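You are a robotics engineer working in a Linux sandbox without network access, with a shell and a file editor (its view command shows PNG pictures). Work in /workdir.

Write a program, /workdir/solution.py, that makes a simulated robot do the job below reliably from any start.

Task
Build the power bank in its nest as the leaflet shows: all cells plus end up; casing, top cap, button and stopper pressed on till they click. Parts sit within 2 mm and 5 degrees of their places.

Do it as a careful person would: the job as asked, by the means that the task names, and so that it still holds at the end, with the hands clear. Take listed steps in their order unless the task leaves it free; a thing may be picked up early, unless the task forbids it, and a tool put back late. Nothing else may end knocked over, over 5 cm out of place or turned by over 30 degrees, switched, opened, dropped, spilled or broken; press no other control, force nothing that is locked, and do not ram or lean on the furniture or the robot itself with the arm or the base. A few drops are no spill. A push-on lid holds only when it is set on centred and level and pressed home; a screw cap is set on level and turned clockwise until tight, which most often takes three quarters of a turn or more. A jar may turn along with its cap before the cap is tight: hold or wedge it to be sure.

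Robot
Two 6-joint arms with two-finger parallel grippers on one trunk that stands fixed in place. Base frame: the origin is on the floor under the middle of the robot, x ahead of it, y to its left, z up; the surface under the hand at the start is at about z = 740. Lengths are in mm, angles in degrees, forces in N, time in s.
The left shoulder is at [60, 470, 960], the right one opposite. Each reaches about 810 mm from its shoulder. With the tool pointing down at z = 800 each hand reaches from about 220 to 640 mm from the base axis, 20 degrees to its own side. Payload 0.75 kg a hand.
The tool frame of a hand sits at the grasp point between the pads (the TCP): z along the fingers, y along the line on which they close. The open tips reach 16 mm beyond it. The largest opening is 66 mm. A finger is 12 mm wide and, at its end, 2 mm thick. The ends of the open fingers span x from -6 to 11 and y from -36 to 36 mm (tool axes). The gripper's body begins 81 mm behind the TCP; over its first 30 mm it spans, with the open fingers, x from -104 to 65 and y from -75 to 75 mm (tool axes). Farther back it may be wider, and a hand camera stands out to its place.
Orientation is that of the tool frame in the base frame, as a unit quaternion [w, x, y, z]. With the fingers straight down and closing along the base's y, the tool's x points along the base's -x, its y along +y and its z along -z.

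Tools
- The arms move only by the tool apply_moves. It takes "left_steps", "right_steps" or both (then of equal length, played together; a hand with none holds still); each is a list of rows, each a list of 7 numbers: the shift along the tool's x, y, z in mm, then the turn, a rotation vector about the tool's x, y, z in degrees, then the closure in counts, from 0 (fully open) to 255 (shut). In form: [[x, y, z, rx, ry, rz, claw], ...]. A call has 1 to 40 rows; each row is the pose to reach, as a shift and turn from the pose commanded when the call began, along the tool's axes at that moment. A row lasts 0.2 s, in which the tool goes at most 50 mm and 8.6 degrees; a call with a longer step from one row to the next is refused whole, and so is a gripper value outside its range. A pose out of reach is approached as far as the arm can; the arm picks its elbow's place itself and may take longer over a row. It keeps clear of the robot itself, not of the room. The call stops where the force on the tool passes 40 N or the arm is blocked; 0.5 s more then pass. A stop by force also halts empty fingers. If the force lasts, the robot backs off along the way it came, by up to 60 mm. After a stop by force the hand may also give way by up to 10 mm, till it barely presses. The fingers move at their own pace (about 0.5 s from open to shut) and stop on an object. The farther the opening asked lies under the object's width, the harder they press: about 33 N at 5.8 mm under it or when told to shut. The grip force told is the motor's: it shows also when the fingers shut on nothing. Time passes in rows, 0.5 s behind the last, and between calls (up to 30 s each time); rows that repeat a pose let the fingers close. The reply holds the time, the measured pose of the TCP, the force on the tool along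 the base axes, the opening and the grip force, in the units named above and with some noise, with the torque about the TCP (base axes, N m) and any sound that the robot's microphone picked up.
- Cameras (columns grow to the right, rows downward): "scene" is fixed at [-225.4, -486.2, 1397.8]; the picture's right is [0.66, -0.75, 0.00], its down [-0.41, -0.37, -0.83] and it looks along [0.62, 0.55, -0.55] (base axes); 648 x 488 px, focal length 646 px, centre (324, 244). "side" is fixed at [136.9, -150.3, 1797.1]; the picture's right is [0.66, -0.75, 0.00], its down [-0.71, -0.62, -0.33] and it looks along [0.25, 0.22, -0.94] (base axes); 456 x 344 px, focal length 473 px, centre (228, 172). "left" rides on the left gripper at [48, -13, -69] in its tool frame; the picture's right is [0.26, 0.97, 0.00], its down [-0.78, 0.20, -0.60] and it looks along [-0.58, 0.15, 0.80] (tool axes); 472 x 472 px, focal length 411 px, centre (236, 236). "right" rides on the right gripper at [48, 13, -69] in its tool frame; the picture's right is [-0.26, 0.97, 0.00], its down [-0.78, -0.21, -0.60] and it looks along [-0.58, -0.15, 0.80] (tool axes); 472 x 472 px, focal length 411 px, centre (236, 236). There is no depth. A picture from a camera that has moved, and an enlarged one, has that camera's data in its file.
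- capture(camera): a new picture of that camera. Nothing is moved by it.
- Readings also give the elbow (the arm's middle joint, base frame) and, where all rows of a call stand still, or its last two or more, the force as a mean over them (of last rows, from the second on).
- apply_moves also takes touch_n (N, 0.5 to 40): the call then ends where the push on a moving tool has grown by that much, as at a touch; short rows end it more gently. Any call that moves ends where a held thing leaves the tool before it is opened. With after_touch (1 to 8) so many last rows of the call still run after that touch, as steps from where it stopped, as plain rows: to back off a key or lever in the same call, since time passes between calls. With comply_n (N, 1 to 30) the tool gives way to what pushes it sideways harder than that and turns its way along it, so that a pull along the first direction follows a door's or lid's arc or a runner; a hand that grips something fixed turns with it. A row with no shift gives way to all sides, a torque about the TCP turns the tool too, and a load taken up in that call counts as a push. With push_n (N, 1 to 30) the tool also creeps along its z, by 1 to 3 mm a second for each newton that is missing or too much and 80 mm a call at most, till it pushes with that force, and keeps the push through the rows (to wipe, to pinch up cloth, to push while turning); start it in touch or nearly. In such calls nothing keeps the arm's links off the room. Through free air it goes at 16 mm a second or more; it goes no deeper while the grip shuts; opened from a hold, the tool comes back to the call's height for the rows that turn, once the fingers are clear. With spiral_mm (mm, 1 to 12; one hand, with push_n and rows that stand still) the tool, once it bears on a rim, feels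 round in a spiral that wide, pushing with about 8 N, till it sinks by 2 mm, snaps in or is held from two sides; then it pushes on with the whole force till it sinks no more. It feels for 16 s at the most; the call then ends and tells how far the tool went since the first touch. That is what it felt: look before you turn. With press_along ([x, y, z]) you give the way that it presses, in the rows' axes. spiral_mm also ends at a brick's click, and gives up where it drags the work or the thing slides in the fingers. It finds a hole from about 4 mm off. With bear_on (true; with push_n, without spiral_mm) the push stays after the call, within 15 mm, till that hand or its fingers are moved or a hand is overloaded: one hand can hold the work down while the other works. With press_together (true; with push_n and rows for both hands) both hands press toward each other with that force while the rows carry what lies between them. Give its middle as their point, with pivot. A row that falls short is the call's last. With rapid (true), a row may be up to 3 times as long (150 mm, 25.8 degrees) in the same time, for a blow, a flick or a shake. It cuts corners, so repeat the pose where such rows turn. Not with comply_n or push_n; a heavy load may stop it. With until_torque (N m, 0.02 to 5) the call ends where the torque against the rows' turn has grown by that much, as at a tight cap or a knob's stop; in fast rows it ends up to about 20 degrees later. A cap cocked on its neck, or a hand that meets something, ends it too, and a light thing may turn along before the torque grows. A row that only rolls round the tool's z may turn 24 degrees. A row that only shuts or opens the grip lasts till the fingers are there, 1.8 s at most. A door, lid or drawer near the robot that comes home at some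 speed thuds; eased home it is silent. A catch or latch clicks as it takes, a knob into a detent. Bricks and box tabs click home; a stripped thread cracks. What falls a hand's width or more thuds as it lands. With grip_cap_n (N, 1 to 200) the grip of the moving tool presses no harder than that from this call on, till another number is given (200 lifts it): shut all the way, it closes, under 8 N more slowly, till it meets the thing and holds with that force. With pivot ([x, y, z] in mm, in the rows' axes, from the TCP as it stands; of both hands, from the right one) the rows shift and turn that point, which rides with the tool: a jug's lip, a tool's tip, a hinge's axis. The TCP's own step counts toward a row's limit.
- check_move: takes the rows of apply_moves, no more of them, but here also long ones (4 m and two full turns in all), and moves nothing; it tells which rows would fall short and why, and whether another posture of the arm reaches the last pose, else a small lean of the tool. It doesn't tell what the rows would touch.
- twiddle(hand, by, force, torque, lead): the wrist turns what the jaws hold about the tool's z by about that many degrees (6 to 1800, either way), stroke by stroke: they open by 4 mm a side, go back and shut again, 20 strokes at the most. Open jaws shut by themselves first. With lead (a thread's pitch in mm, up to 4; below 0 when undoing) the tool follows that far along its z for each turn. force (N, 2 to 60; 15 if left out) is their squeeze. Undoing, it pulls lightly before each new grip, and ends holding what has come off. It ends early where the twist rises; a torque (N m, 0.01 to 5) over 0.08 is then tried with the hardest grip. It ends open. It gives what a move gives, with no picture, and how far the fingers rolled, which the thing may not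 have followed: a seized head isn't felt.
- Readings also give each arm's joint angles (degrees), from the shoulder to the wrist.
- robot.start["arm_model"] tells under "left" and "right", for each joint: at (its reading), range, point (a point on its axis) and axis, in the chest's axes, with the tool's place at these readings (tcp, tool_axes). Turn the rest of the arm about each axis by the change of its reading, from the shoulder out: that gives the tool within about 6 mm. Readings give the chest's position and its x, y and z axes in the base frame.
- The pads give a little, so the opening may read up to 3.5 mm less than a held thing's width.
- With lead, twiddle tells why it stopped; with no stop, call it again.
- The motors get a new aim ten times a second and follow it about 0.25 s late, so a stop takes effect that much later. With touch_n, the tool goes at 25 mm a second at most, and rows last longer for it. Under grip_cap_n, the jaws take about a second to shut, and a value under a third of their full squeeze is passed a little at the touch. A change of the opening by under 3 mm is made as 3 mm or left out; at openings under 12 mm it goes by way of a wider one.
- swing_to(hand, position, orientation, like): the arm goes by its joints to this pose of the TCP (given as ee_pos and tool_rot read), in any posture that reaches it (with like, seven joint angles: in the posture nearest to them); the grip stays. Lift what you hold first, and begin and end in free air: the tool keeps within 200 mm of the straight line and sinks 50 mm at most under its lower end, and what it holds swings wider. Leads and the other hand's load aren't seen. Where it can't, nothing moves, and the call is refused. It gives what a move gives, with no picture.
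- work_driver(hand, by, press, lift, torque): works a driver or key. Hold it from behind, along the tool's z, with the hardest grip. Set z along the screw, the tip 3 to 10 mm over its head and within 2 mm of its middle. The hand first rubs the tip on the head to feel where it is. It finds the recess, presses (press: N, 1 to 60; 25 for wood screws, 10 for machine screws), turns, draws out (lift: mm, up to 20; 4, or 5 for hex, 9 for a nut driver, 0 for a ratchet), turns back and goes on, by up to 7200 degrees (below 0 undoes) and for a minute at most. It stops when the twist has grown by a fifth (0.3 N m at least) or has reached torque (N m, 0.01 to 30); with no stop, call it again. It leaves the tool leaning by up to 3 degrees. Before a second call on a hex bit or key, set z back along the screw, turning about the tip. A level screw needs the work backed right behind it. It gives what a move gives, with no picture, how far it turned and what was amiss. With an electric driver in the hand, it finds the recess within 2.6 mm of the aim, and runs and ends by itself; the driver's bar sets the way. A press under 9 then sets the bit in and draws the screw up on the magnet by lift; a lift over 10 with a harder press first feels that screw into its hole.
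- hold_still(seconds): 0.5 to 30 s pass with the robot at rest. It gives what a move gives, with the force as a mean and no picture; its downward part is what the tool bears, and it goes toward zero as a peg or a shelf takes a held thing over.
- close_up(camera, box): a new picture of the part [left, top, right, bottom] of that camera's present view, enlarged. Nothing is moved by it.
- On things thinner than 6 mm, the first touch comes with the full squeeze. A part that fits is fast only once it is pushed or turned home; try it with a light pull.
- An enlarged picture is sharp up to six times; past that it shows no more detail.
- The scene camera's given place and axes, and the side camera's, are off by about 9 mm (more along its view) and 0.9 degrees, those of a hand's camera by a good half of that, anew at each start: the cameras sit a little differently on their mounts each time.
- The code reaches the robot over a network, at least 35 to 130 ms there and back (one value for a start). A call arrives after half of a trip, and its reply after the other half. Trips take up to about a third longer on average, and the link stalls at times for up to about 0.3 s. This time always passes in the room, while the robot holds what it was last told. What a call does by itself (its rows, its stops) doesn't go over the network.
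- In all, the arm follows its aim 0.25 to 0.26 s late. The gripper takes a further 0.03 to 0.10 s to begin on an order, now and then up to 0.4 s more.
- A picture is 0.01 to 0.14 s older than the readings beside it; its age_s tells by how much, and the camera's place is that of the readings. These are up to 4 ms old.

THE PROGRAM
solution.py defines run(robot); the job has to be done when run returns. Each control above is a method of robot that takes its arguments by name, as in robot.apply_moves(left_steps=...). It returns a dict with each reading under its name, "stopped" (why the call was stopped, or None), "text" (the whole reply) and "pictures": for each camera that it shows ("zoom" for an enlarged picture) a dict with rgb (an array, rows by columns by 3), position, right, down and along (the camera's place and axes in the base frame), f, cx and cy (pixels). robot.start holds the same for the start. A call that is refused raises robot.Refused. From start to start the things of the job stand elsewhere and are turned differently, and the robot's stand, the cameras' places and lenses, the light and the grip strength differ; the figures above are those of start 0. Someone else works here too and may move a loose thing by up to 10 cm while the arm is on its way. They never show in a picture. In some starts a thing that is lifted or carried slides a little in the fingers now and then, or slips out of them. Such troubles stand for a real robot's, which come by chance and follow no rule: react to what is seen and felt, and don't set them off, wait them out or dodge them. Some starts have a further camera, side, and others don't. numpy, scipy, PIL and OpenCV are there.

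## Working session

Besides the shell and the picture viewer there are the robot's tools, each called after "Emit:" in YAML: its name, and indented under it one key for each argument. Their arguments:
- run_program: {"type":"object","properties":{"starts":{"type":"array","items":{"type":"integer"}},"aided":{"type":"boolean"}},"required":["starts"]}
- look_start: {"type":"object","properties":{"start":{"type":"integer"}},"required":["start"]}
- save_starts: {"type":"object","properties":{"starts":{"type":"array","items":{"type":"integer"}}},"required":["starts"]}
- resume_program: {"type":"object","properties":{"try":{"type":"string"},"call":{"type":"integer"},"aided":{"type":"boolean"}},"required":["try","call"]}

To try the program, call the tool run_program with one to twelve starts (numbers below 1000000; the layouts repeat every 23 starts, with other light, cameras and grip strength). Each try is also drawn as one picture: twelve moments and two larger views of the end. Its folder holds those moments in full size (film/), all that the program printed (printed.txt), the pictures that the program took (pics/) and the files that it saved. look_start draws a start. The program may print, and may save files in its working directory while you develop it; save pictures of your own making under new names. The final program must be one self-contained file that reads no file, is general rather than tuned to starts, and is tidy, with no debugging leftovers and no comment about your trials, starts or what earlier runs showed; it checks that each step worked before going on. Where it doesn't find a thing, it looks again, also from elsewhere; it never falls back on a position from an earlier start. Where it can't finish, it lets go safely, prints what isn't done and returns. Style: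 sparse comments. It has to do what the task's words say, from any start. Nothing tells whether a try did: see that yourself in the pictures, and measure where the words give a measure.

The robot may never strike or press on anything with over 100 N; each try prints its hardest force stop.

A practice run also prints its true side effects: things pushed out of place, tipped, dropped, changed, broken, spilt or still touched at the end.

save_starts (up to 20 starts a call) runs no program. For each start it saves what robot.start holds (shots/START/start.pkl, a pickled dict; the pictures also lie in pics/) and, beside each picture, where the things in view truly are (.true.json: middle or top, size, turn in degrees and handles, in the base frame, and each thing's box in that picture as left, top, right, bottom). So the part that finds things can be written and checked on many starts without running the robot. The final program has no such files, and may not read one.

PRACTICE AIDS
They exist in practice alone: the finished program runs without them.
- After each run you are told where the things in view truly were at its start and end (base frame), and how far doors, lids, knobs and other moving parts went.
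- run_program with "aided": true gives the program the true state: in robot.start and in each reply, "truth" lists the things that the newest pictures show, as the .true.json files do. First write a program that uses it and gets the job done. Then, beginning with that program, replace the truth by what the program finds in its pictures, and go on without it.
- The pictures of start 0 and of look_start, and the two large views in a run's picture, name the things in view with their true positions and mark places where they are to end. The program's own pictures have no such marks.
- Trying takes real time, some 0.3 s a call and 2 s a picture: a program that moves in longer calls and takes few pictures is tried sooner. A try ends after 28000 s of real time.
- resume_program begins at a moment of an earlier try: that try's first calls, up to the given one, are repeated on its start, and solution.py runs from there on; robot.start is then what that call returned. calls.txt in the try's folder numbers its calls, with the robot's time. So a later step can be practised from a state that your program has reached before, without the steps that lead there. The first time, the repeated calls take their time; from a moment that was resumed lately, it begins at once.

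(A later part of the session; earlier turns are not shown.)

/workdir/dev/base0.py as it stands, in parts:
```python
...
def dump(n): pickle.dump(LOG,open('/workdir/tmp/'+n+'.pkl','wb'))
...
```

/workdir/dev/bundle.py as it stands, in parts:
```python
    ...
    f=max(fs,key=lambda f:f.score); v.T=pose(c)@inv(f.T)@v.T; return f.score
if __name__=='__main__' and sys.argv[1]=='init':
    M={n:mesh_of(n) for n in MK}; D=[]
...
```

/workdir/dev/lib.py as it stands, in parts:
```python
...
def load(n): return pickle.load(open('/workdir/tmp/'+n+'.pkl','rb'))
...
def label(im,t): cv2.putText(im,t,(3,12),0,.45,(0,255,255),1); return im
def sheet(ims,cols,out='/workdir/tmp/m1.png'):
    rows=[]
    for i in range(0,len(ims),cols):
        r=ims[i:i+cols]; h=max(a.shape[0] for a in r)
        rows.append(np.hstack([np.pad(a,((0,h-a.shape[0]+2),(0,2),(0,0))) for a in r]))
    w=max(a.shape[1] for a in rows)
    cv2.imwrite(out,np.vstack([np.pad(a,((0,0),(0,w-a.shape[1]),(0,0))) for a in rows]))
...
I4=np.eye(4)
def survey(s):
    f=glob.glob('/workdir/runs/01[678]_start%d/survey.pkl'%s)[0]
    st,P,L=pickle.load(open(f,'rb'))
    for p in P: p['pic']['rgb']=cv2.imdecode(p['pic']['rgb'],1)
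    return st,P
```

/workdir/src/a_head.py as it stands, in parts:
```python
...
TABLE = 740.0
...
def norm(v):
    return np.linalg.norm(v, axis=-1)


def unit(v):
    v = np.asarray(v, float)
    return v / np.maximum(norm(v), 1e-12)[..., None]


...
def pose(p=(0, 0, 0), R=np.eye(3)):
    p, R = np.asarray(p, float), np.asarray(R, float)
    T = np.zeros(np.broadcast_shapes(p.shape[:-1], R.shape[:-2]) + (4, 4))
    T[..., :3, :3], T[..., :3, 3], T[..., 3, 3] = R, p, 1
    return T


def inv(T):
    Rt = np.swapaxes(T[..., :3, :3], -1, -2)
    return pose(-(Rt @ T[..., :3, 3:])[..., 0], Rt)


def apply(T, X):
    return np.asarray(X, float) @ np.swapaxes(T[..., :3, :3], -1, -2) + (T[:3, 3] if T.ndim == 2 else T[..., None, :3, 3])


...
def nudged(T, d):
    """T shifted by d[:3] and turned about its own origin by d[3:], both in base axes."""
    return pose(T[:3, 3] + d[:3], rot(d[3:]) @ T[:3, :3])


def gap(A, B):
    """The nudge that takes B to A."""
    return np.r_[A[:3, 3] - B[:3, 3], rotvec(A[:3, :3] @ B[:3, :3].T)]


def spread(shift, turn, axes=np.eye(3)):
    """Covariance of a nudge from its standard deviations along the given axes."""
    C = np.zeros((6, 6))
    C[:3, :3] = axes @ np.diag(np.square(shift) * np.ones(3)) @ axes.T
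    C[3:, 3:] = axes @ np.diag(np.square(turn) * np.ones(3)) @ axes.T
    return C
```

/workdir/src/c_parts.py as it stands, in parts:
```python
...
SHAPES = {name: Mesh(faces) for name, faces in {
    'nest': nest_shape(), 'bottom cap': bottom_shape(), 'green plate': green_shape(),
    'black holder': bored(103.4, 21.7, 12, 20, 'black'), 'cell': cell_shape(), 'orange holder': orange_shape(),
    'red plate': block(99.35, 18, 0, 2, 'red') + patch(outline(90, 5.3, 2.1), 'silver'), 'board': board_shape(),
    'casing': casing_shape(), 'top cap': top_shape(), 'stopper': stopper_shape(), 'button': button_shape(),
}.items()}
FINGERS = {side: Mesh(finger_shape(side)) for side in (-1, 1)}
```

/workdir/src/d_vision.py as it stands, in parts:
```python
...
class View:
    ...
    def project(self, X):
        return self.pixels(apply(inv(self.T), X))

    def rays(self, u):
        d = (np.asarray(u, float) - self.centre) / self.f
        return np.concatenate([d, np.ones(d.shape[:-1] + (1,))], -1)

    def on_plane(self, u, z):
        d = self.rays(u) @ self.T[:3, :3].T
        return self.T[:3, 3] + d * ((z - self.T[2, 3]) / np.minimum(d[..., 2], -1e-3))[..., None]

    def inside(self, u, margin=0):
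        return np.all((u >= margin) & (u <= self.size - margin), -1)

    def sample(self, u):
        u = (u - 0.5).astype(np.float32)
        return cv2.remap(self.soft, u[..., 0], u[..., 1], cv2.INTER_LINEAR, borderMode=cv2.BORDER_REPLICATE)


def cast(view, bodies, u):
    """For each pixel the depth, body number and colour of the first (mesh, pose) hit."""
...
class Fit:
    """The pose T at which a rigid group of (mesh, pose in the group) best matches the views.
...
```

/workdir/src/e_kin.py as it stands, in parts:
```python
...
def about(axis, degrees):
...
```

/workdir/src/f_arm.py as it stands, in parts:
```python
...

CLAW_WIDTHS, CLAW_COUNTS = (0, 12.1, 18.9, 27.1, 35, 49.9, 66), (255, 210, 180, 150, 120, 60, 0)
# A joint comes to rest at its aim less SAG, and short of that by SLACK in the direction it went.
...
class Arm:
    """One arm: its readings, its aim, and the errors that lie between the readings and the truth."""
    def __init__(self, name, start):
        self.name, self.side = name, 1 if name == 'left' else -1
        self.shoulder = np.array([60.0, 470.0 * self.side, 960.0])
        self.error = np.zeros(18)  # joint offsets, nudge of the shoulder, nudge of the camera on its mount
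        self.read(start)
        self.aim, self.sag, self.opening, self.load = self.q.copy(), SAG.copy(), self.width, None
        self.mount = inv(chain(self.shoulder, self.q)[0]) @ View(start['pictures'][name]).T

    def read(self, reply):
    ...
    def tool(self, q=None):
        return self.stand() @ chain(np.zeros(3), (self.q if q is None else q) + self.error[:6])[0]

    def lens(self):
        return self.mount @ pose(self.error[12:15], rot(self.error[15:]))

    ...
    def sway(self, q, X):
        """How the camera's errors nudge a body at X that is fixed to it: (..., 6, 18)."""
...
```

View /workdir/tmp/m1.png

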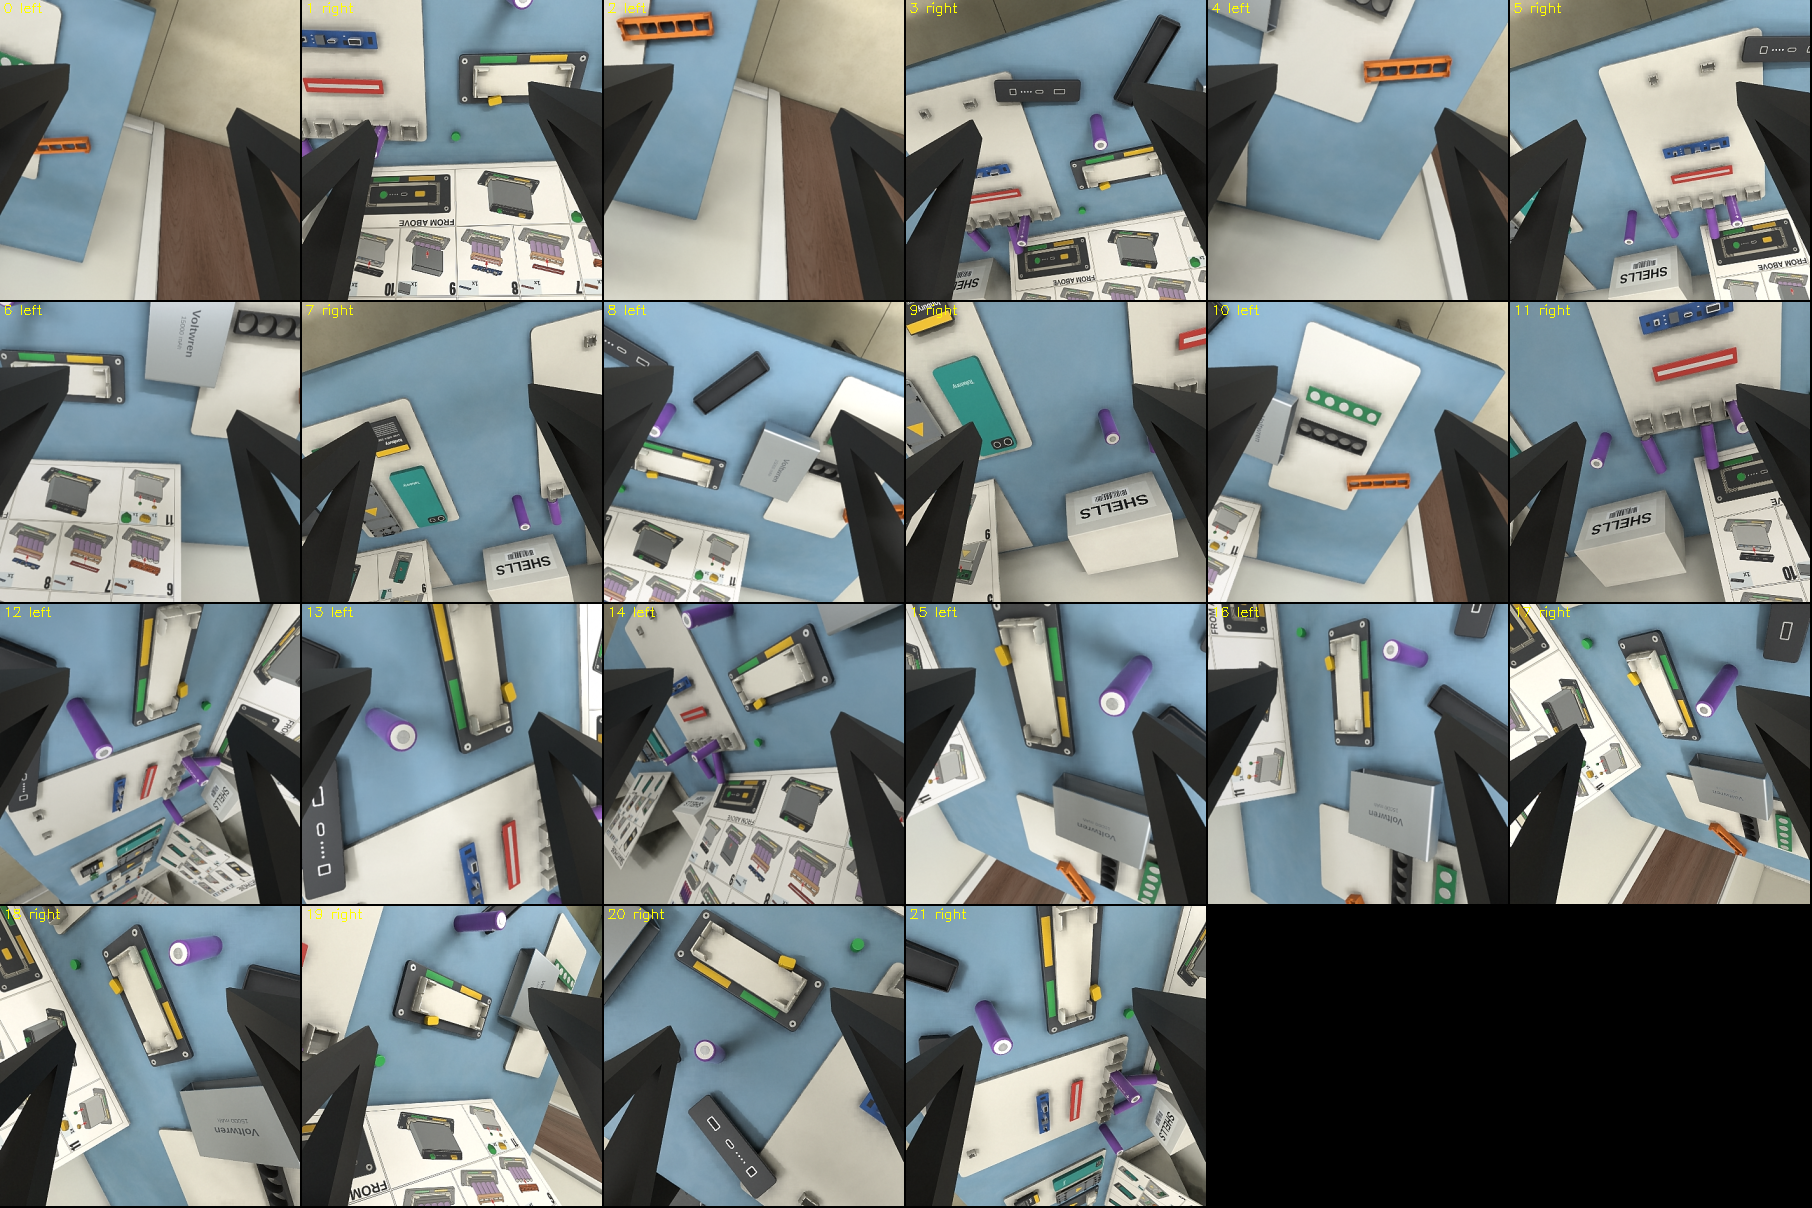

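```bash
cd /workdir; cat > src/g_calib.py <<'E'

# ---------------------------------------------------------------- calibrating the arms

ERROR_SIZES = np.repeat((2.0, 5.0, 0.5, 6.0, 0.7), (6, 3, 3, 3, 3))
MODEL_ERROR = spread(0.3, 0.1)


class Shot(View):
    """A hand camera's picture, whose pose follows the arm's calibration."""

    def __init__(self, picture, arm):
        super().__init__(picture)
        self.arm, self.q, self.width, self.masks = arm, arm.q, arm.width, {}
        self.place()

    def place(self):
        self.T = self.arm.tool(self.q) @ self.arm.lens()

    def fingers(self):
        return [(mesh, self.arm.tool(self.q) @ pose((0, side * self.width / 2, 0))) for side, mesh in FINGERS.items()]


class Thing:
    """A rigid thing on the table: its pose, and the covariance of that pose."""

    def __init__(self, kind, T, cov=None):
        self.kind, self.mesh, self.T, self.cov = kind, SHAPES[kind], T, cov

    def body(self):
        return self.mesh, self.T

    def middle(self):
        return apply(self.T, (self.mesh.lo + self.mesh.hi) / 2)


def both(R):
    return np.kron(np.eye(2), R)


class Sighting:
    """A thing's pose as one shot gave it, in the camera's axes."""

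    def __init__(self, shot, thing, fit):
        self.shot, self.thing, self.M = shot, thing, inv(shot.T) @ fit.T
        R = both(shot.T[:3, :3])
        self.weight = R.T @ fit.info @ np.linalg.inv(np.eye(6) + MODEL_ERROR @ fit.info) @ R


def calibrate(arms, sightings, anchors):
    """Finds the arms' errors and the poses of the things seen; anchors maps a thing to its prior (pose, covariance)."""
    things = list(anchors)
    size = 36 + 6 * len(things)
    for turn in range(6):
        H, g = np.zeros((size, size)), np.zeros(size)
        H[:36, :36] = np.diag(np.tile(ERROR_SIZES, 2) ** -2.0)
        g[:36] = -H[:36, :36] @ np.concatenate([arm.error for arm in arms])
        for k, thing in enumerate(things):
            own = slice(36 + 6 * k, 42 + 6 * k)
            H[own, own] = np.linalg.inv(anchors[thing][1])
            g[own] = H[own, own] @ gap(anchors[thing][0], thing.T)
        for s in sightings:
            s.shot.place()
            seen, R = s.shot.T @ s.M, both(s.shot.T[:3, :3])
            r, W = gap(s.thing.T, seen), R @ s.weight @ R.T
            s.misfit = r @ W @ r
            if turn:
                W = W / (1 + s.misfit / (300 / 3 ** min(turn, 3)))
            J = np.c_[s.shot.arm.sway(s.shot.q, seen[:3, 3]), -np.eye(6)]
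            at = np.r_[18 * arms.index(s.shot.arm) + np.arange(18), 36 + 6 * things.index(s.thing) + np.arange(6)]
            H[np.ix_(at, at)] += J.T @ W @ J
            g[at] += J.T @ W @ r
        C = np.linalg.inv(H)
        step = C @ g
        for k, arm in enumerate(arms):
            own = slice(18 * k, 18 * k + 18)
            arm.error, arm.doubt = arm.error + step[own], C[own, own]
        for k, thing in enumerate(things):
            own = slice(36 + 6 * k, 42 + 6 * k)
            thing.T, thing.cov = nudged(thing.T, step[own]), C[own, own]


def view_doubt(shot, X):
    """Covariance of where a shot puts a thing at X, from what is unknown about its arm."""
    J = shot.arm.sway(shot.q, X)
    return J @ shot.arm.doubt @ J.T + MODEL_ERROR


# ---------------------------------------------------------------- finding things

HUES = {'red': (-12, 10, 0.5), 'orange': (12, 32, 0.55), 'yellow': (35, 58, 0.55), 'green': (105, 162, 0.4),
        'blue': (208, 236, 0.57), 'purple': (255, 300, 0.35)}


def mask(shot, colour):
    if colour not in shot.masks:
        h, s, v = cv2.split(cv2.cvtColor(shot.soft / 255, cv2.COLOR_RGB2HSV))
        lo, hi, least = HUES[colour]
        shot.masks[colour] = (((h - lo) % 360 < hi - lo) & (s > least) & (v > 0.12)).astype(np.uint8)
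    return shot.masks[colour]


def nest_guesses(shot):
    """Poses of the nest that would explain a green or yellow stripe in the picture."""
    for colour, end in (('green', 1), ('yellow', -1)):
        for contour in cv2.findContours(mask(shot, colour), cv2.RETR_EXTERNAL, cv2.CHAIN_APPROX_NONE)[0]:
            if len(contour) < 30:
                continue
            (x, y), sides, turn = cv2.minAreaRect(shot.on_plane(contour[:, 0] + 0.5, TABLE + 6)[:, :2].astype(np.float32))
            if 33 < max(sides) < 56 and 4 < min(sides) < 12.5:
                R = about(2, (turn + 90 * (sides[1] > sides[0])) % 180 - 180)
                yield pose((x, y, TABLE + 10) - R @ (30 * end, -25.9, 0), R)


ALONE = np.eye(4)


def find_nest(shots):
    """The nest, and its sightings in the shots that show it well."""
    found = []
    for shot in shots:
        fits = [Fit([shot], [(SHAPES['nest'], ALONE)], T, spread((4, 4, 10), 2.5), shot.fingers(), rounds=5)
                for T in nest_guesses(shot) if 300 < T[0, 3] < 750 and abs(T[1, 3]) < 450]
        best = max(fits, key=lambda fit: fit.score, default=None)
        if best and best.score > 0.5 and best.points > 60:
            found.append((shot, best))
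    if not found:
        return None, []
    lead = max(found, key=lambda f: f[1].score)[1].T
    nest = Thing('nest', pose((*lead[:2, 3], TABLE + 10), about(2, np.degrees(np.arctan2(lead[1, 0], lead[0, 0])))))
    return nest, [Sighting(shot, nest, fit) for shot, fit in found if norm(gap(fit.T, lead)[:2]) < 70]
E
python3 - <<'E'
import re
s=open('/workdir/src/f_arm.py').read()
s=s.replace("""        self.read(start)
""","""        self.doubt = np.diag(ERROR_SIZES ** 2)
        self.read(start)
""")
s=s.replace("CLAW_WIDTHS, CLAW_COUNTS","ERROR_SIZES = np.repeat((2.0, 5.0, 0.5, 6.0, 0.7), (6, 3, 3, 3, 3))\nCLAW_WIDTHS, CLAW_COUNTS",1)
open('/workdir/src/f_arm.py','w').write(s)
s=open('/workdir/src/g_calib.py').read()
s=s.replace("ERROR_SIZES = np.repeat((2.0, 5.0, 0.5, 6.0, 0.7), (6, 3, 3, 3, 3))\n","")
open('/workdir/src/g_calib.py','w').write(s)
E
cat >> dev/lib.py <<'E'
def shots_of(s):
    st,P=survey(s); A=[Arm(n,st) for n in('left','right')]; S=[]
    for p in P:
        k=int(p['arm']=='right'); A[k].q=p['q'][k]; A[k].width=p['w']; S.append(Shot(p['pic'],A[k])); S[-1].tag=p['tag']
    T={}
    for p in P:
        for t in p['truth']: T[(t['name'],tuple(t['centre']))]=t
    return A,S,list(T.values())
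KIND={'bottom cap':'bottom cap','green contact plate':'green plate','black cell holder':'black holder','round cell':'cell','orange cell holder':'orange holder','red contact plate':'red plate','control board':'board','outer casing':'casing','top cap':'top cap','power button':'button','dust stopper':'stopper'}
E
cat > dev/t18.py <<'E'
exec(open('/workdir/dev/lib.py').read())
for s in range(23):
    A,S,T=shots_of(s); t0=time.time(); out=[]
    for i,sh in enumerate(S[:12]):
        for G in nest_guesses(sh):
            f=Fit([sh],[(SHAPES['nest'],I4)],G,spread((4,4,10),2.5),sh.fingers(),rounds=5)
            out.append('%d:(%d,%d) %.2f/%d'%(i,*f.T[:2,3],f.score,f.points))
    print(s,'%.1fs'%(time.time()-t0),' '.join(out))
E
export OMP_NUM_THREADS=1 OPENBLAS_NUM_THREADS=1; timeout 500 python3 dev/t18.py
```

```text
0 0.4s 1:(646,-34) 0.28/476 1:(646,-34) 0.28/477 3:(640,-34) 0.29/479 4:(1070,202) 0.48/313 4:(1072,201) 0.45/310 6:(435,87) 0.59/364 6:(598,-41) 0.26/287 6:(435,87) 0.59/364 7:(383,-493) 0.10/488 8:(622,-44) 0.32/454 8:(441,83) 0.60/483 8:(441,83) 0.60/484
1 0.3s 1:(676,-42) 0.26/489 1:(489,72) 0.55/181 1:(676,-42) 0.26/490 3:(689,-38) 0.20/467 3:(495,79) 0.48/211 6:(487,73) 0.58/496 6:(672,-52) 0.23/392 7:(413,-488) 0.13/484 8:(672,-39) 0.30/481 8:(484,79) 0.50/487
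2 0.4s 1:(681,27) 0.28/463 1:(497,85) 0.56/160 1:(681,27) 0.27/472 3:(696,19) 0.22/475 6:(681,-7) 0.27/467 6:(493,69) 0.59/495 6:(680,-7) 0.27/467 6:(493,69) 0.59/498 7:(428,-479) 0.12/496 8:(492,65) 0.55/483 8:(492,65) 0.55/483
3 0.4s 1:(690,-38) 0.31/469 1:(492,82) 0.30/162 1:(677,-37) 0.26/478 3:(683,-36) 0.18/463 6:(679,-52) 0.24/389 6:(495,83) 0.64/488 6:(681,-48) 0.23/420 6:(495,83) 0.64/490 7:(541,-713) 0.15/35 7:(420,-485) 0.11/488 8:(499,75) 0.60/485 8:(499,75) 0.60/485
4 0.4s 1:(642,-47) 0.24/481 1:(469,83) 0.64/150 1:(642,-47) 0.26/477 3:(606,-52) 0.23/486 5:(374,-484) 0.17/112 6:(479,68) 0.62/490 6:(659,-90) 0.27/252 6:(479,68) 0.62/489 7:(399,-465) 0.08/497 8:(478,59) 0.62/485 8:(478,59) 0.62/485
5 0.4s 1:(686,-52) 0.29/499 1:(497,60) 0.50/252 1:(685,-52) 0.28/480 3:(500,67) 0.52/227 3:(701,-45) 0.22/454 4:(498,112) 0.59/238 6:(698,-30) 0.26/497 6:(515,105) 0.63/490 6:(699,-30) 0.26/499 6:(515,105) 0.63/492 7:(418,-502) 0.14/487 8:(534,92) 0.49/490 8:(541,92) 0.47/485
6 0.4s 1:(726,-104) 0.29/482 1:(538,29) 0.60/237 1:(728,-105) 0.28/484 3:(534,30) 0.54/388 6:(732,-115) 0.16/319 7:(465,-539) 0.16/449 8:(530,37) 0.51/485 8:(706,-94) 0.26/335 9:(466,-528) 0.11/519
7 0.5s 1:(612,39) 0.26/286 1:(610,29) 0.19/321 3:(602,32) 0.28/461 3:(601,31) 0.27/470 5:(351,-420) 0.12/351 6:(633,-5) 0.24/433 6:(439,114) 0.58/368 6:(634,-6) 0.23/433 6:(439,114) 0.59/360 7:(369,-412) 0.09/489 8:(618,13) 0.28/479 8:(428,125) 0.59/460 8:(619,13) 0.28/480 8:(428,125) 0.59/461
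8 0.4s 1:(679,-131) 0.29/483 1:(488,-18) 0.62/411 1:(679,-132) 0.28/489 1:(488,-18) 0.62/400 3:(488,-11) 0.56/476 3:(488,-11) 0.56/476 5:(678,-119) 0.21/415 6:(485,-33) 0.49/290 7:(423,-580) 0.16/285 8:(498,-54) 0.55/274 9:(424,-584) 0.18/224
9 0.4s 1:(664,-128) 0.24/491 1:(476,-5) 0.57/367 1:(664,-128) 0.24/489 1:(476,-5) 0.58/368 3:(632,-138) 0.24/477 3:(464,-20) 0.58/486 3:(633,-145) 0.27/475 3:(464,-20) 0.58/486 5:(674,-136) 0.30/478 6:(476,-25) 0.47/315 6:(476,-25) 0.46/311 7:(406,-565) 0.08/283 8:(474,-25) 0.51/328
10 0.4s 1:(693,-8) 0.32/480 1:(499,57) 0.51/265 1:(694,-8) 0.32/481 3:(510,74) 0.47/227 6:(681,-29) 0.24/454 6:(489,58) 0.47/480 6:(682,-29) 0.24/449 6:(489,58) 0.47/478 7:(418,-508) 0.12/479 8:(477,60) 0.49/490 8:(661,-17) 0.29/471 8:(477,60) 0.49/489
11 0.4s 1:(664,-40) 0.27/477 1:(483,82) 0.60/154 1:(664,-40) 0.27/478 3:(659,-50) 0.31/478 3:(481,76) 0.55/203 5:(670,-555) 0.09/177 5:(680,-37) 0.20/184 6:(494,89) 0.59/506 6:(673,-45) 0.20/414 6:(494,89) 0.59/506 7:(408,-474) 0.11/492 8:(685,-42) 0.23/485 8:(499,85) 0.54/485 8:(499,85) 0.54/485
12 0.5s 1:(743,19) 0.31/484 1:(550,87) 0.28/92 1:(744,19) 0.31/484 3:(740,14) 0.21/449 5:(543,-440) 0.05/381 6:(741,-32) 0.31/480 6:(546,66) 0.64/497 6:(741,-32) 0.30/483 6:(546,66) 0.64/496 7:(531,-431) 0.03/463 8:(548,55) 0.56/483 8:(548,55) 0.57/483 9:(605,-684) 0.12/47 9:(487,-483) 0.12/477 11:(558,-437) 0.05/414 11:(487,-479) 0.19/241
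13 0.3s 1:(701,-123) 0.28/496 1:(492,-15) 0.65/396 1:(691,-127) 0.25/485 1:(492,-15) 0.65/396 3:(714,-116) 0.22/440 3:(491,0) 0.53/455 3:(491,0) 0.53/459 5:(718,-103) 0.27/388 6:(484,-32) 0.53/301 8:(480,-21) 0.53/352 9:(436,-599) 0.19/263
14 0.4s 0:(373,307) 0.04/246 1:(698,-181) 0.32/447 1:(497,-15) 0.58/391 1:(695,-181) 0.30/446 1:(497,-15) 0.56/393 3:(690,-175) 0.27/450 3:(493,-7) 0.50/459 3:(493,-7) 0.51/462 6:(488,-11) 0.48/410 6:(489,-11) 0.49/409 7:(436,-582) 0.14/304 8:(494,-18) 0.54/374 8:(494,-18) 0.53/373 9:(430,-589) 0.17/256 11:(689,-177) 0.29/289
15 0.4s 1:(679,40) 0.24/422 1:(681,39) 0.23/452 3:(693,27) 0.23/472 4:(483,190) 0.56/387 4:(483,190) 0.56/387 6:(689,56) 0.26/487 6:(497,188) 0.62/482 6:(693,47) 0.26/486 6:(497,188) 0.62/482 7:(404,-404) 0.13/474 8:(526,175) 0.41/491 8:(524,186) 0.41/489 10:(504,177) 0.50/452 10:(504,177) 0.50/450
16 0.5s 1:(680,-141) 0.25/486 1:(489,-20) 0.55/402 1:(680,-141) 0.25/486 1:(489,-20) 0.55/400 3:(699,-143) 0.21/438 3:(491,-16) 0.52/492 3:(703,-143) 0.21/434 3:(491,-16) 0.52/493 5:(705,-129) 0.21/471 5:(704,-129) 0.22/472 6:(486,-30) 0.53/305 7:(422,-591) 0.18/255 8:(483,-20) 0.53/367 8:(679,-144) 0.21/188 8:(489,-19) 0.52/370 9:(419,-594) 0.21/213 11:(681,-129) 0.33/184
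17 0.4s 1:(673,59) 0.21/362 3:(674,57) 0.21/451 4:(497,132) 0.44/268 6:(840,352) 0.00/0 6:(687,32) 0.29/479 6:(506,123) 0.62/502 6:(686,32) 0.28/497 6:(506,124) 0.62/498 7:(417,-431) 0.13/502 8:(510,116) 0.52/463 8:(510,116) 0.52/464 11:(422,-438) 0.19/187
18 0.3s 1:(702,-117) 0.31/478 1:(487,-20) 0.59/388 1:(702,-117) 0.31/478 1:(487,-20) 0.60/388 3:(491,-6) 0.58/456 3:(491,-6) 0.59/455 6:(488,-33) 0.52/300 7:(446,-590) 0.20/287 8:(481,-18) 0.49/371 8:(670,-122) 0.26/244 8:(481,-18) 0.49/372 9:(426,-598) 0.19/207 11:(682,-108) 0.37/116
19 0.5s 1:(655,52) 0.31/333 1:(656,52) 0.31/330 3:(643,44) 0.30/446 3:(637,44) 0.28/448 4:(485,121) 0.55/210 6:(682,-8) 0.28/462 6:(488,119) 0.61/499 6:(686,-9) 0.29/467 6:(488,119) 0.62/498 7:(408,-405) 0.12/487 8:(486,110) 0.54/470 8:(486,110) 0.54/470
20 0.4s 1:(842,166) 0.07/304 1:(748,-133) 0.32/472 1:(545,-26) 0.56/381 1:(748,-133) 0.31/475 3:(548,-8) 0.62/482 3:(548,-8) 0.62/482 6:(727,-130) 0.25/255 6:(541,-12) 0.57/269 8:(538,2) 0.57/482 8:(722,-112) 0.24/303 8:(538,2) 0.57/483 9:(484,-610) 0.14/315 11:(721,-127) 0.37/215
21 0.3s 1:(645,8) 0.27/451 1:(645,8) 0.28/449 6:(642,-19) 0.26/413 6:(446,119) 0.57/492 6:(643,-19) 0.27/418 6:(446,119) 0.57/487 7:(382,-448) 0.10/489 8:(669,-18) 0.20/476 8:(448,110) 0.58/478 8:(448,110) 0.58/478 10:(453,113) 0.57/178
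22 0.4s 1:(671,-3) 0.30/478 1:(481,67) 0.43/187 1:(671,-3) 0.29/479 3:(674,-14) 0.22/483 3:(486,62) 0.48/232 6:(658,-10) 0.25/459 6:(473,70) 0.55/501 6:(658,-10) 0.25/457 6:(473,70) 0.55/500 7:(408,-493) 0.07/485 8:(627,10) 0.24/477 8:(465,77) 0.48/488
```

```bash
cd /workdir; python3 - <<'E'
s=open('/workdir/src/g_calib.py').read()
i=s.index("def find_nest")
s=s[:i]+'''def sight_nest(shot, nest=None):
    """The best fit of the nest in one shot, or None."""
    tries = [(T, spread((4, 4, 10), 2.5)) for T in nest_guesses(shot)
             if (norm(gap(T, nest.T)[:2]) < 70 if nest else 300 < T[0, 3] < 750 and abs(T[1, 3]) < 450)]
    if nest:
        tries.append((nest.T, view_doubt(shot, nest.T[:3, 3]) + spread(1, 0.3)))
    fits = [Fit([shot], [(SHAPES['nest'], ALONE)], T, cov, shot.fingers(), rounds=5) for T, cov in tries]
    return max((fit for fit in fits if fit.score > 0.42 and fit.points > 120), key=lambda fit: fit.score, default=None)


def levelled(T, z):
    return pose((*T[:2, 3], z), about(2, np.degrees(np.arctan2(T[1, 0], T[0, 0]))))
'''
open('/workdir/src/g_calib.py','w').write(s)
E
cat >> dev/lib.py <<'E'
def calibrated(s,verbose=False):
    A,S,T=shots_of(s)
    F=[(sh,sight_nest(sh)) for sh in S[:12]]; F=[x for x in F if x[1]]
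    nest=Thing('nest',levelled(max(F,key=lambda x:x[1].score)[1].T,750))
    G=[Sighting(sh,nest,f) for sh,f in F]; anch={nest:(nest.T,spread((100,100,.2),(.05,.05,20)))}
    calibrate(A,G,anch); sc=[]
    for sh in S[12:]:
        sh.place(); f=sight_nest(sh,nest); sc.append(f.score if f else 0)
        if f: G.append(Sighting(sh,nest,f)); calibrate(A,G,anch)
    for sh in S: sh.place()
    if verbose: print(s,'nest',nest.T[:2,3],'sc',np.array(sc),'misfit',np.array([g.misfit for g in G]).round(0))
    return A,S,T,nest,G,anch
E
cat > dev/t19.py <<'E'
exec(open('/workdir/dev/lib.py').read())
for s in range(23):
    t0=time.time(); A,S,T,nest,G,anch=calibrated(s,True); out=[]
    for t in T:
        k=KIND.get(t['name'])
        if k not in('green plate','board'): continue
        T0=pose((*t['centre'][:2],753),about(2,t['yaw']))
        for a in A:
            V=[sh for sh in S[:12] if sh.arm is a and sh.inside(sh.project(T0[:3,3]),30)]
            for sh in V:
                f=Fit([sh],[(SHAPES[k],I4)],T0,spread((3,3,.1),1),sh.fingers())
                if f.score>.45 and f.points>100: out.append('%s%s(%.1f,%.1f)'%(k[0],a.name[0],*gap(f.T,T0)[:2]))
    print('   %.1fs'%(time.time()-t0),' '.join(out))
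E
export OMP_NUM_THREADS=1 OPENBLAS_NUM_THREADS=1; timeout 500 python3 dev/t19.py
```

```text
0 nest [439.91  69.81] sc [0.65 0.52 0.64 0.64 0.61 0.62 0.61 0.55 0.66 0.55] misfit [9. 1. 1. 0. 0. 0. 1. 1. 2. 1. 2. 4.]
   1.4s gl(3.7,-3.4) gl(3.8,-3.4) br(-3.2,-4.2) br(-5.4,-5.4)
1 nest [489.01  76.02] sc [0.51 0.47 0.58 0.53 0.56 0.5  0.53 0.55 0.47 0.53] misfit [2. 3. 1. 4. 2. 1. 2. 2. 3. 0. 0. 1. 3. 2.]
   1.3s gl(-0.5,1.3) gl(0.2,1.7) br(-1.0,0.9) br(-1.9,1.4) br(-2.4,1.4)
2 nest [485.98  74.77] sc [0.61 0.59 0.45 0.52 0.54 0.6  0.57 0.63 0.62 0.47] misfit [2. 3. 1. 1. 1. 1. 2. 1. 1. 1. 1. 1. 2.]
   1.5s gl(-4.6,0.5) gl(-4.0,0.0) br(-4.0,0.0) br(-3.9,0.2) br(-3.1,0.4)
3 nest [486.53  70.08] sc [0.65 0.61 0.6  0.63 0.62 0.62 0.67 0.67 0.63 0.66] misfit [3. 1. 0. 2. 2. 3. 2. 0. 1. 1. 1. 1.]
   1.4s gl(-1.1,-4.4) br(-5.2,-4.6) br(-4.8,-4.0) br(-5.2,-5.0)
4 nest [488.81  74.42] sc [0.68 0.63 0.68 0.65 0.58 0.58 0.65 0.62 0.68 0.69] misfit [8. 2. 3. 1. 2. 3. 3. 3. 1. 1. 2. 6. 3.]
   1.4s gl(-1.7,-1.0) gl(-1.7,-0.5) br(0.5,-1.7)
5 nest [495.96  70.74] sc [0.61 0.62 0.63 0.64 0.6  0.61 0.62 0.57 0.49 0.61] misfit [  2.   2.   5.   4. 148.  16.  47.  13.   5.  10.   1.   0.   0.   2.   1.]
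   1.5s gl(7.4,-3.1) gl(6.9,-3.8) br(5.1,-4.3)
6 nest [539.45  25.49] sc [0.49 0.54 0.57 0.5  0.53 0.59 0.58 0.55 0.54 0.59] misfit [27.  3.  4.  1.  1.  3.  3.  4.  1.  0.  1.  2.  1.]
   1.2s gl(-1.2,0.5) br(-0.2,1.0) br(0.5,1.2) br(-0.3,1.4) br(-0.8,1.6)
7 nest [437.09 126.12] sc [0.6  0.58 0.68 0.59 0.57 0.61 0.61 0.61 0.6  0.67] misfit [7. 1. 4. 2. 0. 2. 1. 2. 1. 2. 4. 1.]
   1.5s gl(-3.9,0.8) gl(-3.5,0.8) br(-3.0,1.7)
8 nest [488.81 -25.27] sc [0.55 0.54 0.55 0.5  0.53 0.61 0.67 0.65 0.66 0.47] misfit [2. 3. 2. 6. 0. 1. 1. 4. 3. 1. 2. 0. 3. 2.]
   1.5s gl(-1.5,-0.6) gl(-1.9,-0.0) br(-1.1,0.4) br(-1.4,-0.0) br(-1.3,0.0)
9 nest [489.56 -28.2 ] sc [0.52 0.52 0.57 0.52 0.56 0.54 0.6  0.54 0.63 0.55] misfit [ 5.  2.  1.  2.  8.  1.  0.  2.  1.  2. 25.  4.  3.  3.]
   1.6s gl(1.2,-3.3) gl(1.2,-2.9) br(-1.9,-3.3)
10 nest [486.57  83.09] sc [0.54 0.47 0.   0.43 0.45 0.6  0.56 0.58 0.59 0.  ] misfit [ 5.  6.  5.  7.  2.  2.  6.  5.  1. 13.  2.  4.]
   1.5s gl(-6.7,7.4) gl(-6.3,7.4) br(-1.4,7.4) br(-1.3,7.8)
11 nest [491.61  69.72] sc [0.55 0.58 0.61 0.6  0.56 0.58 0.49 0.55 0.56 0.58] misfit [3. 6. 1. 2. 4. 1. 3. 3. 5. 2. 2. 1. 2. 1.]
   1.4s gl(4.5,-4.2) gl(4.4,-3.9) br(-0.2,-4.3) br(-0.9,-4.1)
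12 nest [533.87  72.9 ] sc [0.57 0.57 0.6  0.61 0.6  0.58 0.61 0.58 0.62 0.61] misfit [ 2.  2.  1.  1.  0. 11.  2.  0.  1.  0.  1.  2.]
   1.6s gl(-5.8,-1.6) gl(-5.5,-2.5) gl(-5.3,-1.6) br(-6.0,-1.6) br(-4.6,-2.1) br(-5.9,-1.7)
13 nest [486.99 -25.94] sc [0.57 0.59 0.63 0.59 0.6  0.57 0.59 0.55 0.6  0.57] misfit [ 3.  2. 10.  2.  4.  1.  2.  1.  2.  1.  2.  3.  4.  4.]
   1.4s gl(-1.0,-0.3) gl(-0.8,-0.0) br(-5.0,-0.4) br(-4.3,-1.1)
14 nest [490.08 -29.54] sc [0.61 0.7  0.62 0.62 0.61 0.68 0.68 0.65 0.56 0.63] misfit [3. 6. 6. 6. 1. 1. 1. 4. 1. 1. 1. 1. 3. 3.]
   1.4s gl(2.9,-3.5) br(-2.9,-3.8) br(-3.0,-3.4) br(-3.3,-4.1)
15 nest [492.64 175.61] sc [0.59 0.62 0.67 0.65 0.58 0.63 0.59 0.63 0.56 0.64] misfit [  1.   1. 129.   1.   2.   4.   3.   1.   0.   1.   3.   1.   1.]
   1.6s gl(2.1,0.7) gl(3.2,1.3) bl(2.6,1.4) bl(1.9,1.1) br(4.8,1.4) br(4.9,0.6)
16 nest [488.74 -23.95] sc [0.56 0.62 0.56 0.59 0.6  0.52 0.51 0.47 0.57 0.52] misfit [ 8.  1. 10.  7.  2.  1.  3.  1.  2.  3.  1.  1.  4.  3.]
   1.6s gl(-1.4,1.1) gl(-1.4,1.3) br(-1.8,1.9) br(-1.6,1.3)
17 nest [488.68 123.34] sc [0.52 0.54 0.55 0.58 0.56 0.61 0.55 0.57 0.65 0.55] misfit [38.  3.  1.  1.  0.  1.  0.  2.  1.  0.  1.  1.  1.]
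   1.5s gl(-1.2,-0.8) gl(-1.2,-1.2) br(-1.5,-2.4) br(-1.3,-1.3)
18 nest [489.37 -23.83] sc [0.54 0.63 0.57 0.52 0.56 0.64 0.66 0.58 0.64 0.46] misfit [ 2.  1. 10.  2.  1.  1.  3.  2.  2.  1.  0.  1.  1.  7.]
   1.4s gl(-0.6,0.8) gl(-0.6,1.0) br(-1.4,1.5) br(-1.3,1.4) br(-1.1,1.8)
19 nest [486.15 123.83] sc [0.71 0.57 0.6  0.53 0.62 0.62 0.57 0.61 0.55 0.6 ] misfit [6. 3. 2. 1. 1. 2. 1. 1. 1. 2. 5. 2. 0.]
   1.6s gl(-4.2,-0.8) gl(-4.4,-0.9) br(-3.6,-1.5) br(-2.3,-1.3)
20 nest [543.75 -26.56] sc [0.58 0.59 0.66 0.66 0.59 0.64 0.68 0.68 0.63 0.57] misfit [10.  2.  4.  4.  0.  1.  2.  1.  1.  1.  3.  0.  1.  0.]
   1.4s gl(5.6,-1.8) br(2.8,-1.6) br(3.0,-1.7)
21 nest [437.15 127.98] sc [0.62 0.62 0.67 0.55 0.6  0.58 0.54 0.59 0.6  0.59] misfit [5. 2. 4. 0. 1. 1. 0. 0. 1. 1. 1. 1. 2.]
   1.4s gl(-5.5,2.7) gl(-4.9,2.5) br(-0.6,3.0) br(-1.8,3.2)
22 nest [492.15  78.01] sc [0.61 0.47 0.57 0.53 0.56 0.55 0.44 0.49 0.55 0.51] misfit [3. 5. 4. 4. 2. 3. 0. 1. 3. 1. 1. 1. 0. 2.]
   1.4s gl(2.0,2.6) br(2.8,2.9) br(3.2,2.8) br(2.9,2.9)
```

```bash
cd /workdir; cat >> dev/lib.py <<'E'
def cached(s):
    f='/workdir/tmp/cal%d.pkl'%s
    A,S,T=shots_of(s)
    if not os.path.exists(f):
        A2,_,_,nest,G,anch=calibrated(s); pickle.dump(([(a.error,a.doubt) for a in A2],nest.T,nest.cov),open(f,'wb'))
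    E,NT,NC=pickle.load(open(f,'rb'))
    for a,e in zip(A,E): a.error,a.doubt=e
    for sh in S: sh.place()
    return A,S,T,Thing('nest',NT,NC)
E
cat > dev/t20.py <<'E'
exec(open('/workdir/dev/lib.py').read())
R={}
for s in range(23):
    A,S,T,nest=cached(s)
    for sh in S:
        h,sa,v=cv2.split(cv2.cvtColor(sh.soft/255,cv2.COLOR_RGB2HSV))
        tb=(h>185)&(h<225)&(sa>.22)&(sa<.5)&(v>.3)
        if tb.sum()<3000: continue
        ref=np.median(sh.soft[tb],0); R.setdefault('ref',[]).append(np.r_[ref,0,0,0])
        def add(k,X):
            u=sh.project(X); ok=sh.inside(u,3)&(apply(inv(sh.T),X)[:,2]>30)
            if not ok.any(): return
            ok&=cast(sh,sh.fingers(),u)[1]<0
            if ok.sum()<len(X)*.9: return
            c=np.median(sh.sample(u[ok][None])[0],0); l=np.log(c/ref)
            hs=cv2.cvtColor((c/255).astype(np.float32)[None,None],cv2.COLOR_RGB2HSV)[0,0]
            R.setdefault(k,[]).append(np.r_[l[1],l[0]-l[2],l[1]-(l[0]+l[2])/2,hs])
        g=np.array([(a,b,0) for a in np.linspace(-1,1,9) for b in np.linspace(-1,1,3)])
        for t in T:
            k=KIND.get(t['name'],t['name']); P=pose(t['centre'],about(2,t['yaw']))
            if k=='casing' and t['tilt']>45: add(k,apply(P,g*(25,25,0)+(0,0,14)))
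            if k in('top cap','bottom cap','black holder'): add(k,apply(P,g*(40,6,0)+(0,0,4)))
            if k=='cell mat': add(k,apply(P,g*(60,20,0)+(0,-70,-4)))
        add('base',apply(nest.T,g*(4,12,0)+(69,0,-4)))
for k,v in R.items():
    print(k,len(v)); print(np.percentile(v,[0.5,3,50,97,99.5],axis=0))
E
export OMP_NUM_THREADS=1 OPENBLAS_NUM_THREADS=1; timeout 500 python3 dev/t20.py
```

```text
ref 484
[[ 70.44  94.43 103.49   0.     0.     0.  ]
 [ 74.78  97.9  113.01   0.     0.     0.  ]
 [ 99.73 126.94 142.02   0.     0.     0.  ]
 [131.3  161.63 185.21   0.     0.     0.  ]
 [135.   174.17 199.24   0.     0.     0.  ]]
casing 129
[[ -0.49   0.28  -0.06  21.53   0.02   0.27]
 [ -0.41   0.31  -0.06  31.55   0.02   0.33]
 [ -0.02   0.37  -0.03 107.54   0.06   0.49]
 [  0.2    0.41  -0.02 207.39   0.14   0.71]
 [  0.39   0.44  -0.02 219.94   0.15   0.78]]
base 265
[[ -1.     0.25  -0.19  12.33   0.01   0.17]
 [ -0.87   0.29  -0.1   21.53   0.01   0.19]
 [ -0.64   0.34  -0.05 146.17   0.07   0.27]
 [ -0.     0.49  -0.01 279.12   0.19   0.58]
 [  0.06   0.51   0.   341.04   0.21   0.67]]
cell mat 70
[[ -0.37   0.34  -0.06  24.58   0.01   0.32]
 [  0.1    0.39  -0.06  29.73   0.01   0.51]
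 [  0.34   0.44  -0.03  49.65   0.08   0.75]
 [  0.49   0.47  -0.03 179.98   0.15   0.96]
 [  0.52   0.48  -0.03 184.16   0.17   0.99]]
top cap 94
[[ -1.06   0.21  -0.23   7.84   0.01   0.14]
 [ -1.01   0.28  -0.13  19.97   0.01   0.16]
 [ -0.83   0.33  -0.06 187.01   0.05   0.24]
 [ -0.46   0.36  -0.04 314.31   0.18   0.38]
 [ -0.44   0.37  -0.04 352.82   0.2    0.43]]
black holder 126
[[ -2.16  -0.05  -0.28  19.52   0.02   0.06]
 [ -1.98  -0.    -0.08  24.19   0.03   0.06]
 [ -1.35   0.26  -0.04 197.03   0.11   0.14]
 [ -0.84   0.42   0.01 274.82   0.4    0.27]
 [ -0.63   0.44   0.04 353.76   0.44   0.31]]
bottom cap 105
[[ -1.59   0.23  -0.09   8.6    0.     0.1 ]
 [ -1.37   0.28  -0.08  15.79   0.01   0.11]
 [ -1.09   0.32  -0.06 190.22   0.04   0.17]
 [ -0.65   0.36  -0.04 344.91   0.15   0.3 ]
 [ -0.59   0.37  -0.04 353.48   0.23   0.33]]
```

```bash
cd /workdir; cat > dev/t21.py <<'E'
exec(open('/workdir/dev/lib.py').read())
def mosaic(S,z,s=1.0):
    x0,x1,y0,y1=220,860,-720,600
    W,H=int((y1-y0)*s),int((x1-x0)*s); A=np.array([[0,-1/s,x1],[-1/s,0,y1],[0,0,z],[0,0,1.]]); ims=[]
    for sh in S:
        K=np.array([[sh.f,0,sh.centre[0]-.5],[0,sh.f,sh.centre[1]-.5],[0,0,1]]); Hm=K@(inv(sh.T)@A)[:3]
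        g=np.stack(np.meshgrid(np.arange(0,472,4)+2.,np.arange(0,472,4)+2.),-1).reshape(-1,2)
        ok=(cast(sh,sh.fingers(),g)[1]<0).reshape(118,118).astype(np.uint8); ok=cv2.resize(cv2.erode(ok,np.ones((9,9))),(472,472),interpolation=0)
        d=sh.rays(g)@sh.T[:3,:3].T; ok=ok*cv2.resize((unit(d)[:,2]<-.5).reshape(118,118).astype(np.uint8),(472,472))
        im=cv2.warpPerspective(sh.rgb,Hm,(W,H),flags=cv2.WARP_INVERSE_MAP|1).astype(np.float32); v=cv2.warpPerspective(ok,Hm,(W,H),flags=cv2.WARP_INVERSE_MAP)
        im[v==0]=np.nan; ims.append(im)
    ims=np.array(ims); n=np.isfinite(ims[...,0]).sum(0); m=np.nansum(ims,0)/np.maximum(n,1)[...,None]
    m=np.ascontiguousarray(np.clip(m*1.2,0,255).astype(np.uint8)[...,::-1])
    for x in range(300,860,100): cv2.line(m,(0,int((x1-x)*s)),(W,int((x1-x)*s)),(0,0,255)); cv2.putText(m,str(x),(0,int((x1-x)*s)),0,.4,(0,255,255))
    for y in range(-700,600,100): cv2.line(m,(int((y1-y)*s),0),(int((y1-y)*s),H),(0,0,255)); cv2.putText(m,str(y),(int((y1-y)*s),10),0,.4,(0,255,255))
    return m
if __name__=='__main__':
    ims=[]
    for s in map(int,sys.argv[1:]):
        A,S,T,nest=cached(s); ims.append(label(mosaic(S,740,.7),'      %d nest %d %d'%(s,*nest.T[:2,3])))
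    sheet(ims,2)
    for s in range(23):
        A,S,T,nest=cached(s); print(s,nest.T[:2,3].round(),[(t['name'],t['centre'],t['size'],t['yaw']) for t in T if t['name'] not in KIND and 'mat' not in t['name']])
E
export OMP_NUM_THREADS=1 OPENBLAS_NUM_THREADS=1; timeout 500 python3 dev/t21.py 7 8 12 15
```

```text
0 [440.  70.] [('flat battery pack', [315.0, -460.0, 756.0], [53.0, 56.0, 5.0], -90.0), ('back cover', [452.0, -460.0, 750.0], [60.0, 136.0, 9.0], -90.0), ('leaflet', [669.0, 75.0, 873.0], [420.0, 193.0, 265.0], -90.0)]
1 [489.  76.] [('flat battery pack', [365.0, -460.0, 756.0], [53.0, 56.0, 5.0], -90.0), ('leaflet', [719.0, 75.0, 873.0], [420.0, 193.0, 265.0], -90.0)]
2 [486.  75.] [('flat battery pack', [365.0, -460.0, 756.0], [53.0, 56.0, 5.0], -90.0), ('main board', [365.0, -550.0, 755.0], [53.0, 24.0, 4.0], -90.0), ('back cover', [502.0, -460.0, 750.0], [60.0, 136.0, 9.0], -90.0), ('leaflet', [713.0, 129.0, 873.0], [420.0, 193.0, 265.0], -89.0)]
3 [487.  70.] [('flat battery pack', [365.0, -460.0, 756.0], [53.0, 56.0, 5.0], -90.0)]
4 [489.  74.] [('flat battery pack', [365.0, -460.0, 756.0], [53.0, 56.0, 5.0], -90.0), ('back cover', [502.0, -460.0, 750.0], [60.0, 136.0, 9.0], -90.0)]
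5 [496.  71.] [('flat battery pack', [365.0, -460.0, 756.0], [53.0, 56.0, 5.0], -90.0), ('leaflet', [719.0, 75.0, 873.0], [420.0, 193.0, 265.0], -90.0)]
6 [539.  25.] [('flat battery pack', [415.0, -510.0, 756.0], [53.0, 56.0, 5.0], -90.0), ('leaflet', [775.0, 7.0, 873.0], [420.0, 193.0, 265.0], -91.0)]
7 [437. 126.] [('flat battery pack', [315.0, -410.0, 756.0], [53.0, 56.0, 5.0], -90.0), ('back cover', [452.0, -410.0, 750.0], [60.0, 136.0, 9.0], -90.0)]
8 [489. -25.] [('leaflet', [719.0, -25.0, 873.0], [420.0, 193.0, 265.0], -90.0), ('flat battery pack', [365.0, -560.0, 756.0], [53.0, 56.0, 5.0], -90.0), ('main board', [365.0, -650.0, 755.0], [53.0, 24.0, 4.0], -90.0), ('back cover', [502.0, -560.0, 750.0], [60.0, 136.0, 9.0], -90.0)]
9 [490. -28.] [('flat battery pack', [365.0, -560.0, 756.0], [53.0, 56.0, 5.0], -90.0)]
10 [487.  83.] [('flat battery pack', [365.0, -460.0, 756.0], [53.0, 56.0, 5.0], -90.0), ('leaflet', [724.0, 114.0, 873.0], [420.0, 193.0, 265.0], -91.0)]
11 [492.  70.] [('flat battery pack', [365.0, -460.0, 756.0], [53.0, 56.0, 5.0], -90.0)]
12 [534.  73.] [('flat battery pack', [415.0, -460.0, 756.0], [53.0, 56.0, 5.0], -90.0)]
13 [487. -26.] [('leaflet', [719.0, -25.0, 873.0], [420.0, 193.0, 265.0], -90.0), ('flat battery pack', [365.0, -560.0, 756.0], [53.0, 56.0, 5.0], -90.0), ('back cover', [502.0, -560.0, 750.0], [60.0, 136.0, 9.0], -90.0)]
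14 [490. -30.] [('flat battery pack', [365.0, -560.0, 756.0], [53.0, 56.0, 5.0], -90.0)]
15 [493. 176.] [('main board', [365.0, -450.0, 755.0], [53.0, 24.0, 4.0], -90.0), ('flat battery pack', [365.0, -360.0, 756.0], [53.0, 56.0, 5.0], -90.0)]
16 [489. -24.] [('flat battery pack', [365.0, -560.0, 756.0], [53.0, 56.0, 5.0], -90.0)]
17 [489. 123.] [('flat battery pack', [365.0, -410.0, 756.0], [53.0, 56.0, 5.0], -90.0), ('back cover', [502.0, -410.0, 750.0], [60.0, 136.0, 9.0], -90.0), ('leaflet', [713.0, 164.0, 873.0], [420.0, 193.0, 265.0], -90.0)]
18 [489. -24.] [('leaflet', [726.0, -14.0, 873.0], [420.0, 193.0, 265.0], -90.0), ('flat battery pack', [365.0, -560.0, 756.0], [53.0, 56.0, 5.0], -90.0)]
19 [486. 124.] [('flat battery pack', [365.0, -410.0, 756.0], [53.0, 56.0, 5.0], -90.0), ('back cover', [502.0, -410.0, 750.0], [60.0, 136.0, 9.0], -90.0), ('leaflet', [722.0, 128.0, 873.0], [420.0, 193.0, 265.0], -91.0)]
20 [544. -27.] [('flat battery pack', [415.0, -560.0, 756.0], [53.0, 56.0, 5.0], -90.0)]
21 [437. 128.] [('flat battery pack', [315.0, -410.0, 756.0], [53.0, 56.0, 5.0], -90.0), ('back cover', [452.0, -410.0, 750.0], [60.0, 136.0, 9.0], -90.0)]
22 [492.  78.] [('flat battery pack', [365.0, -460.0, 756.0], [53.0, 56.0, 5.0], -90.0)]
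```

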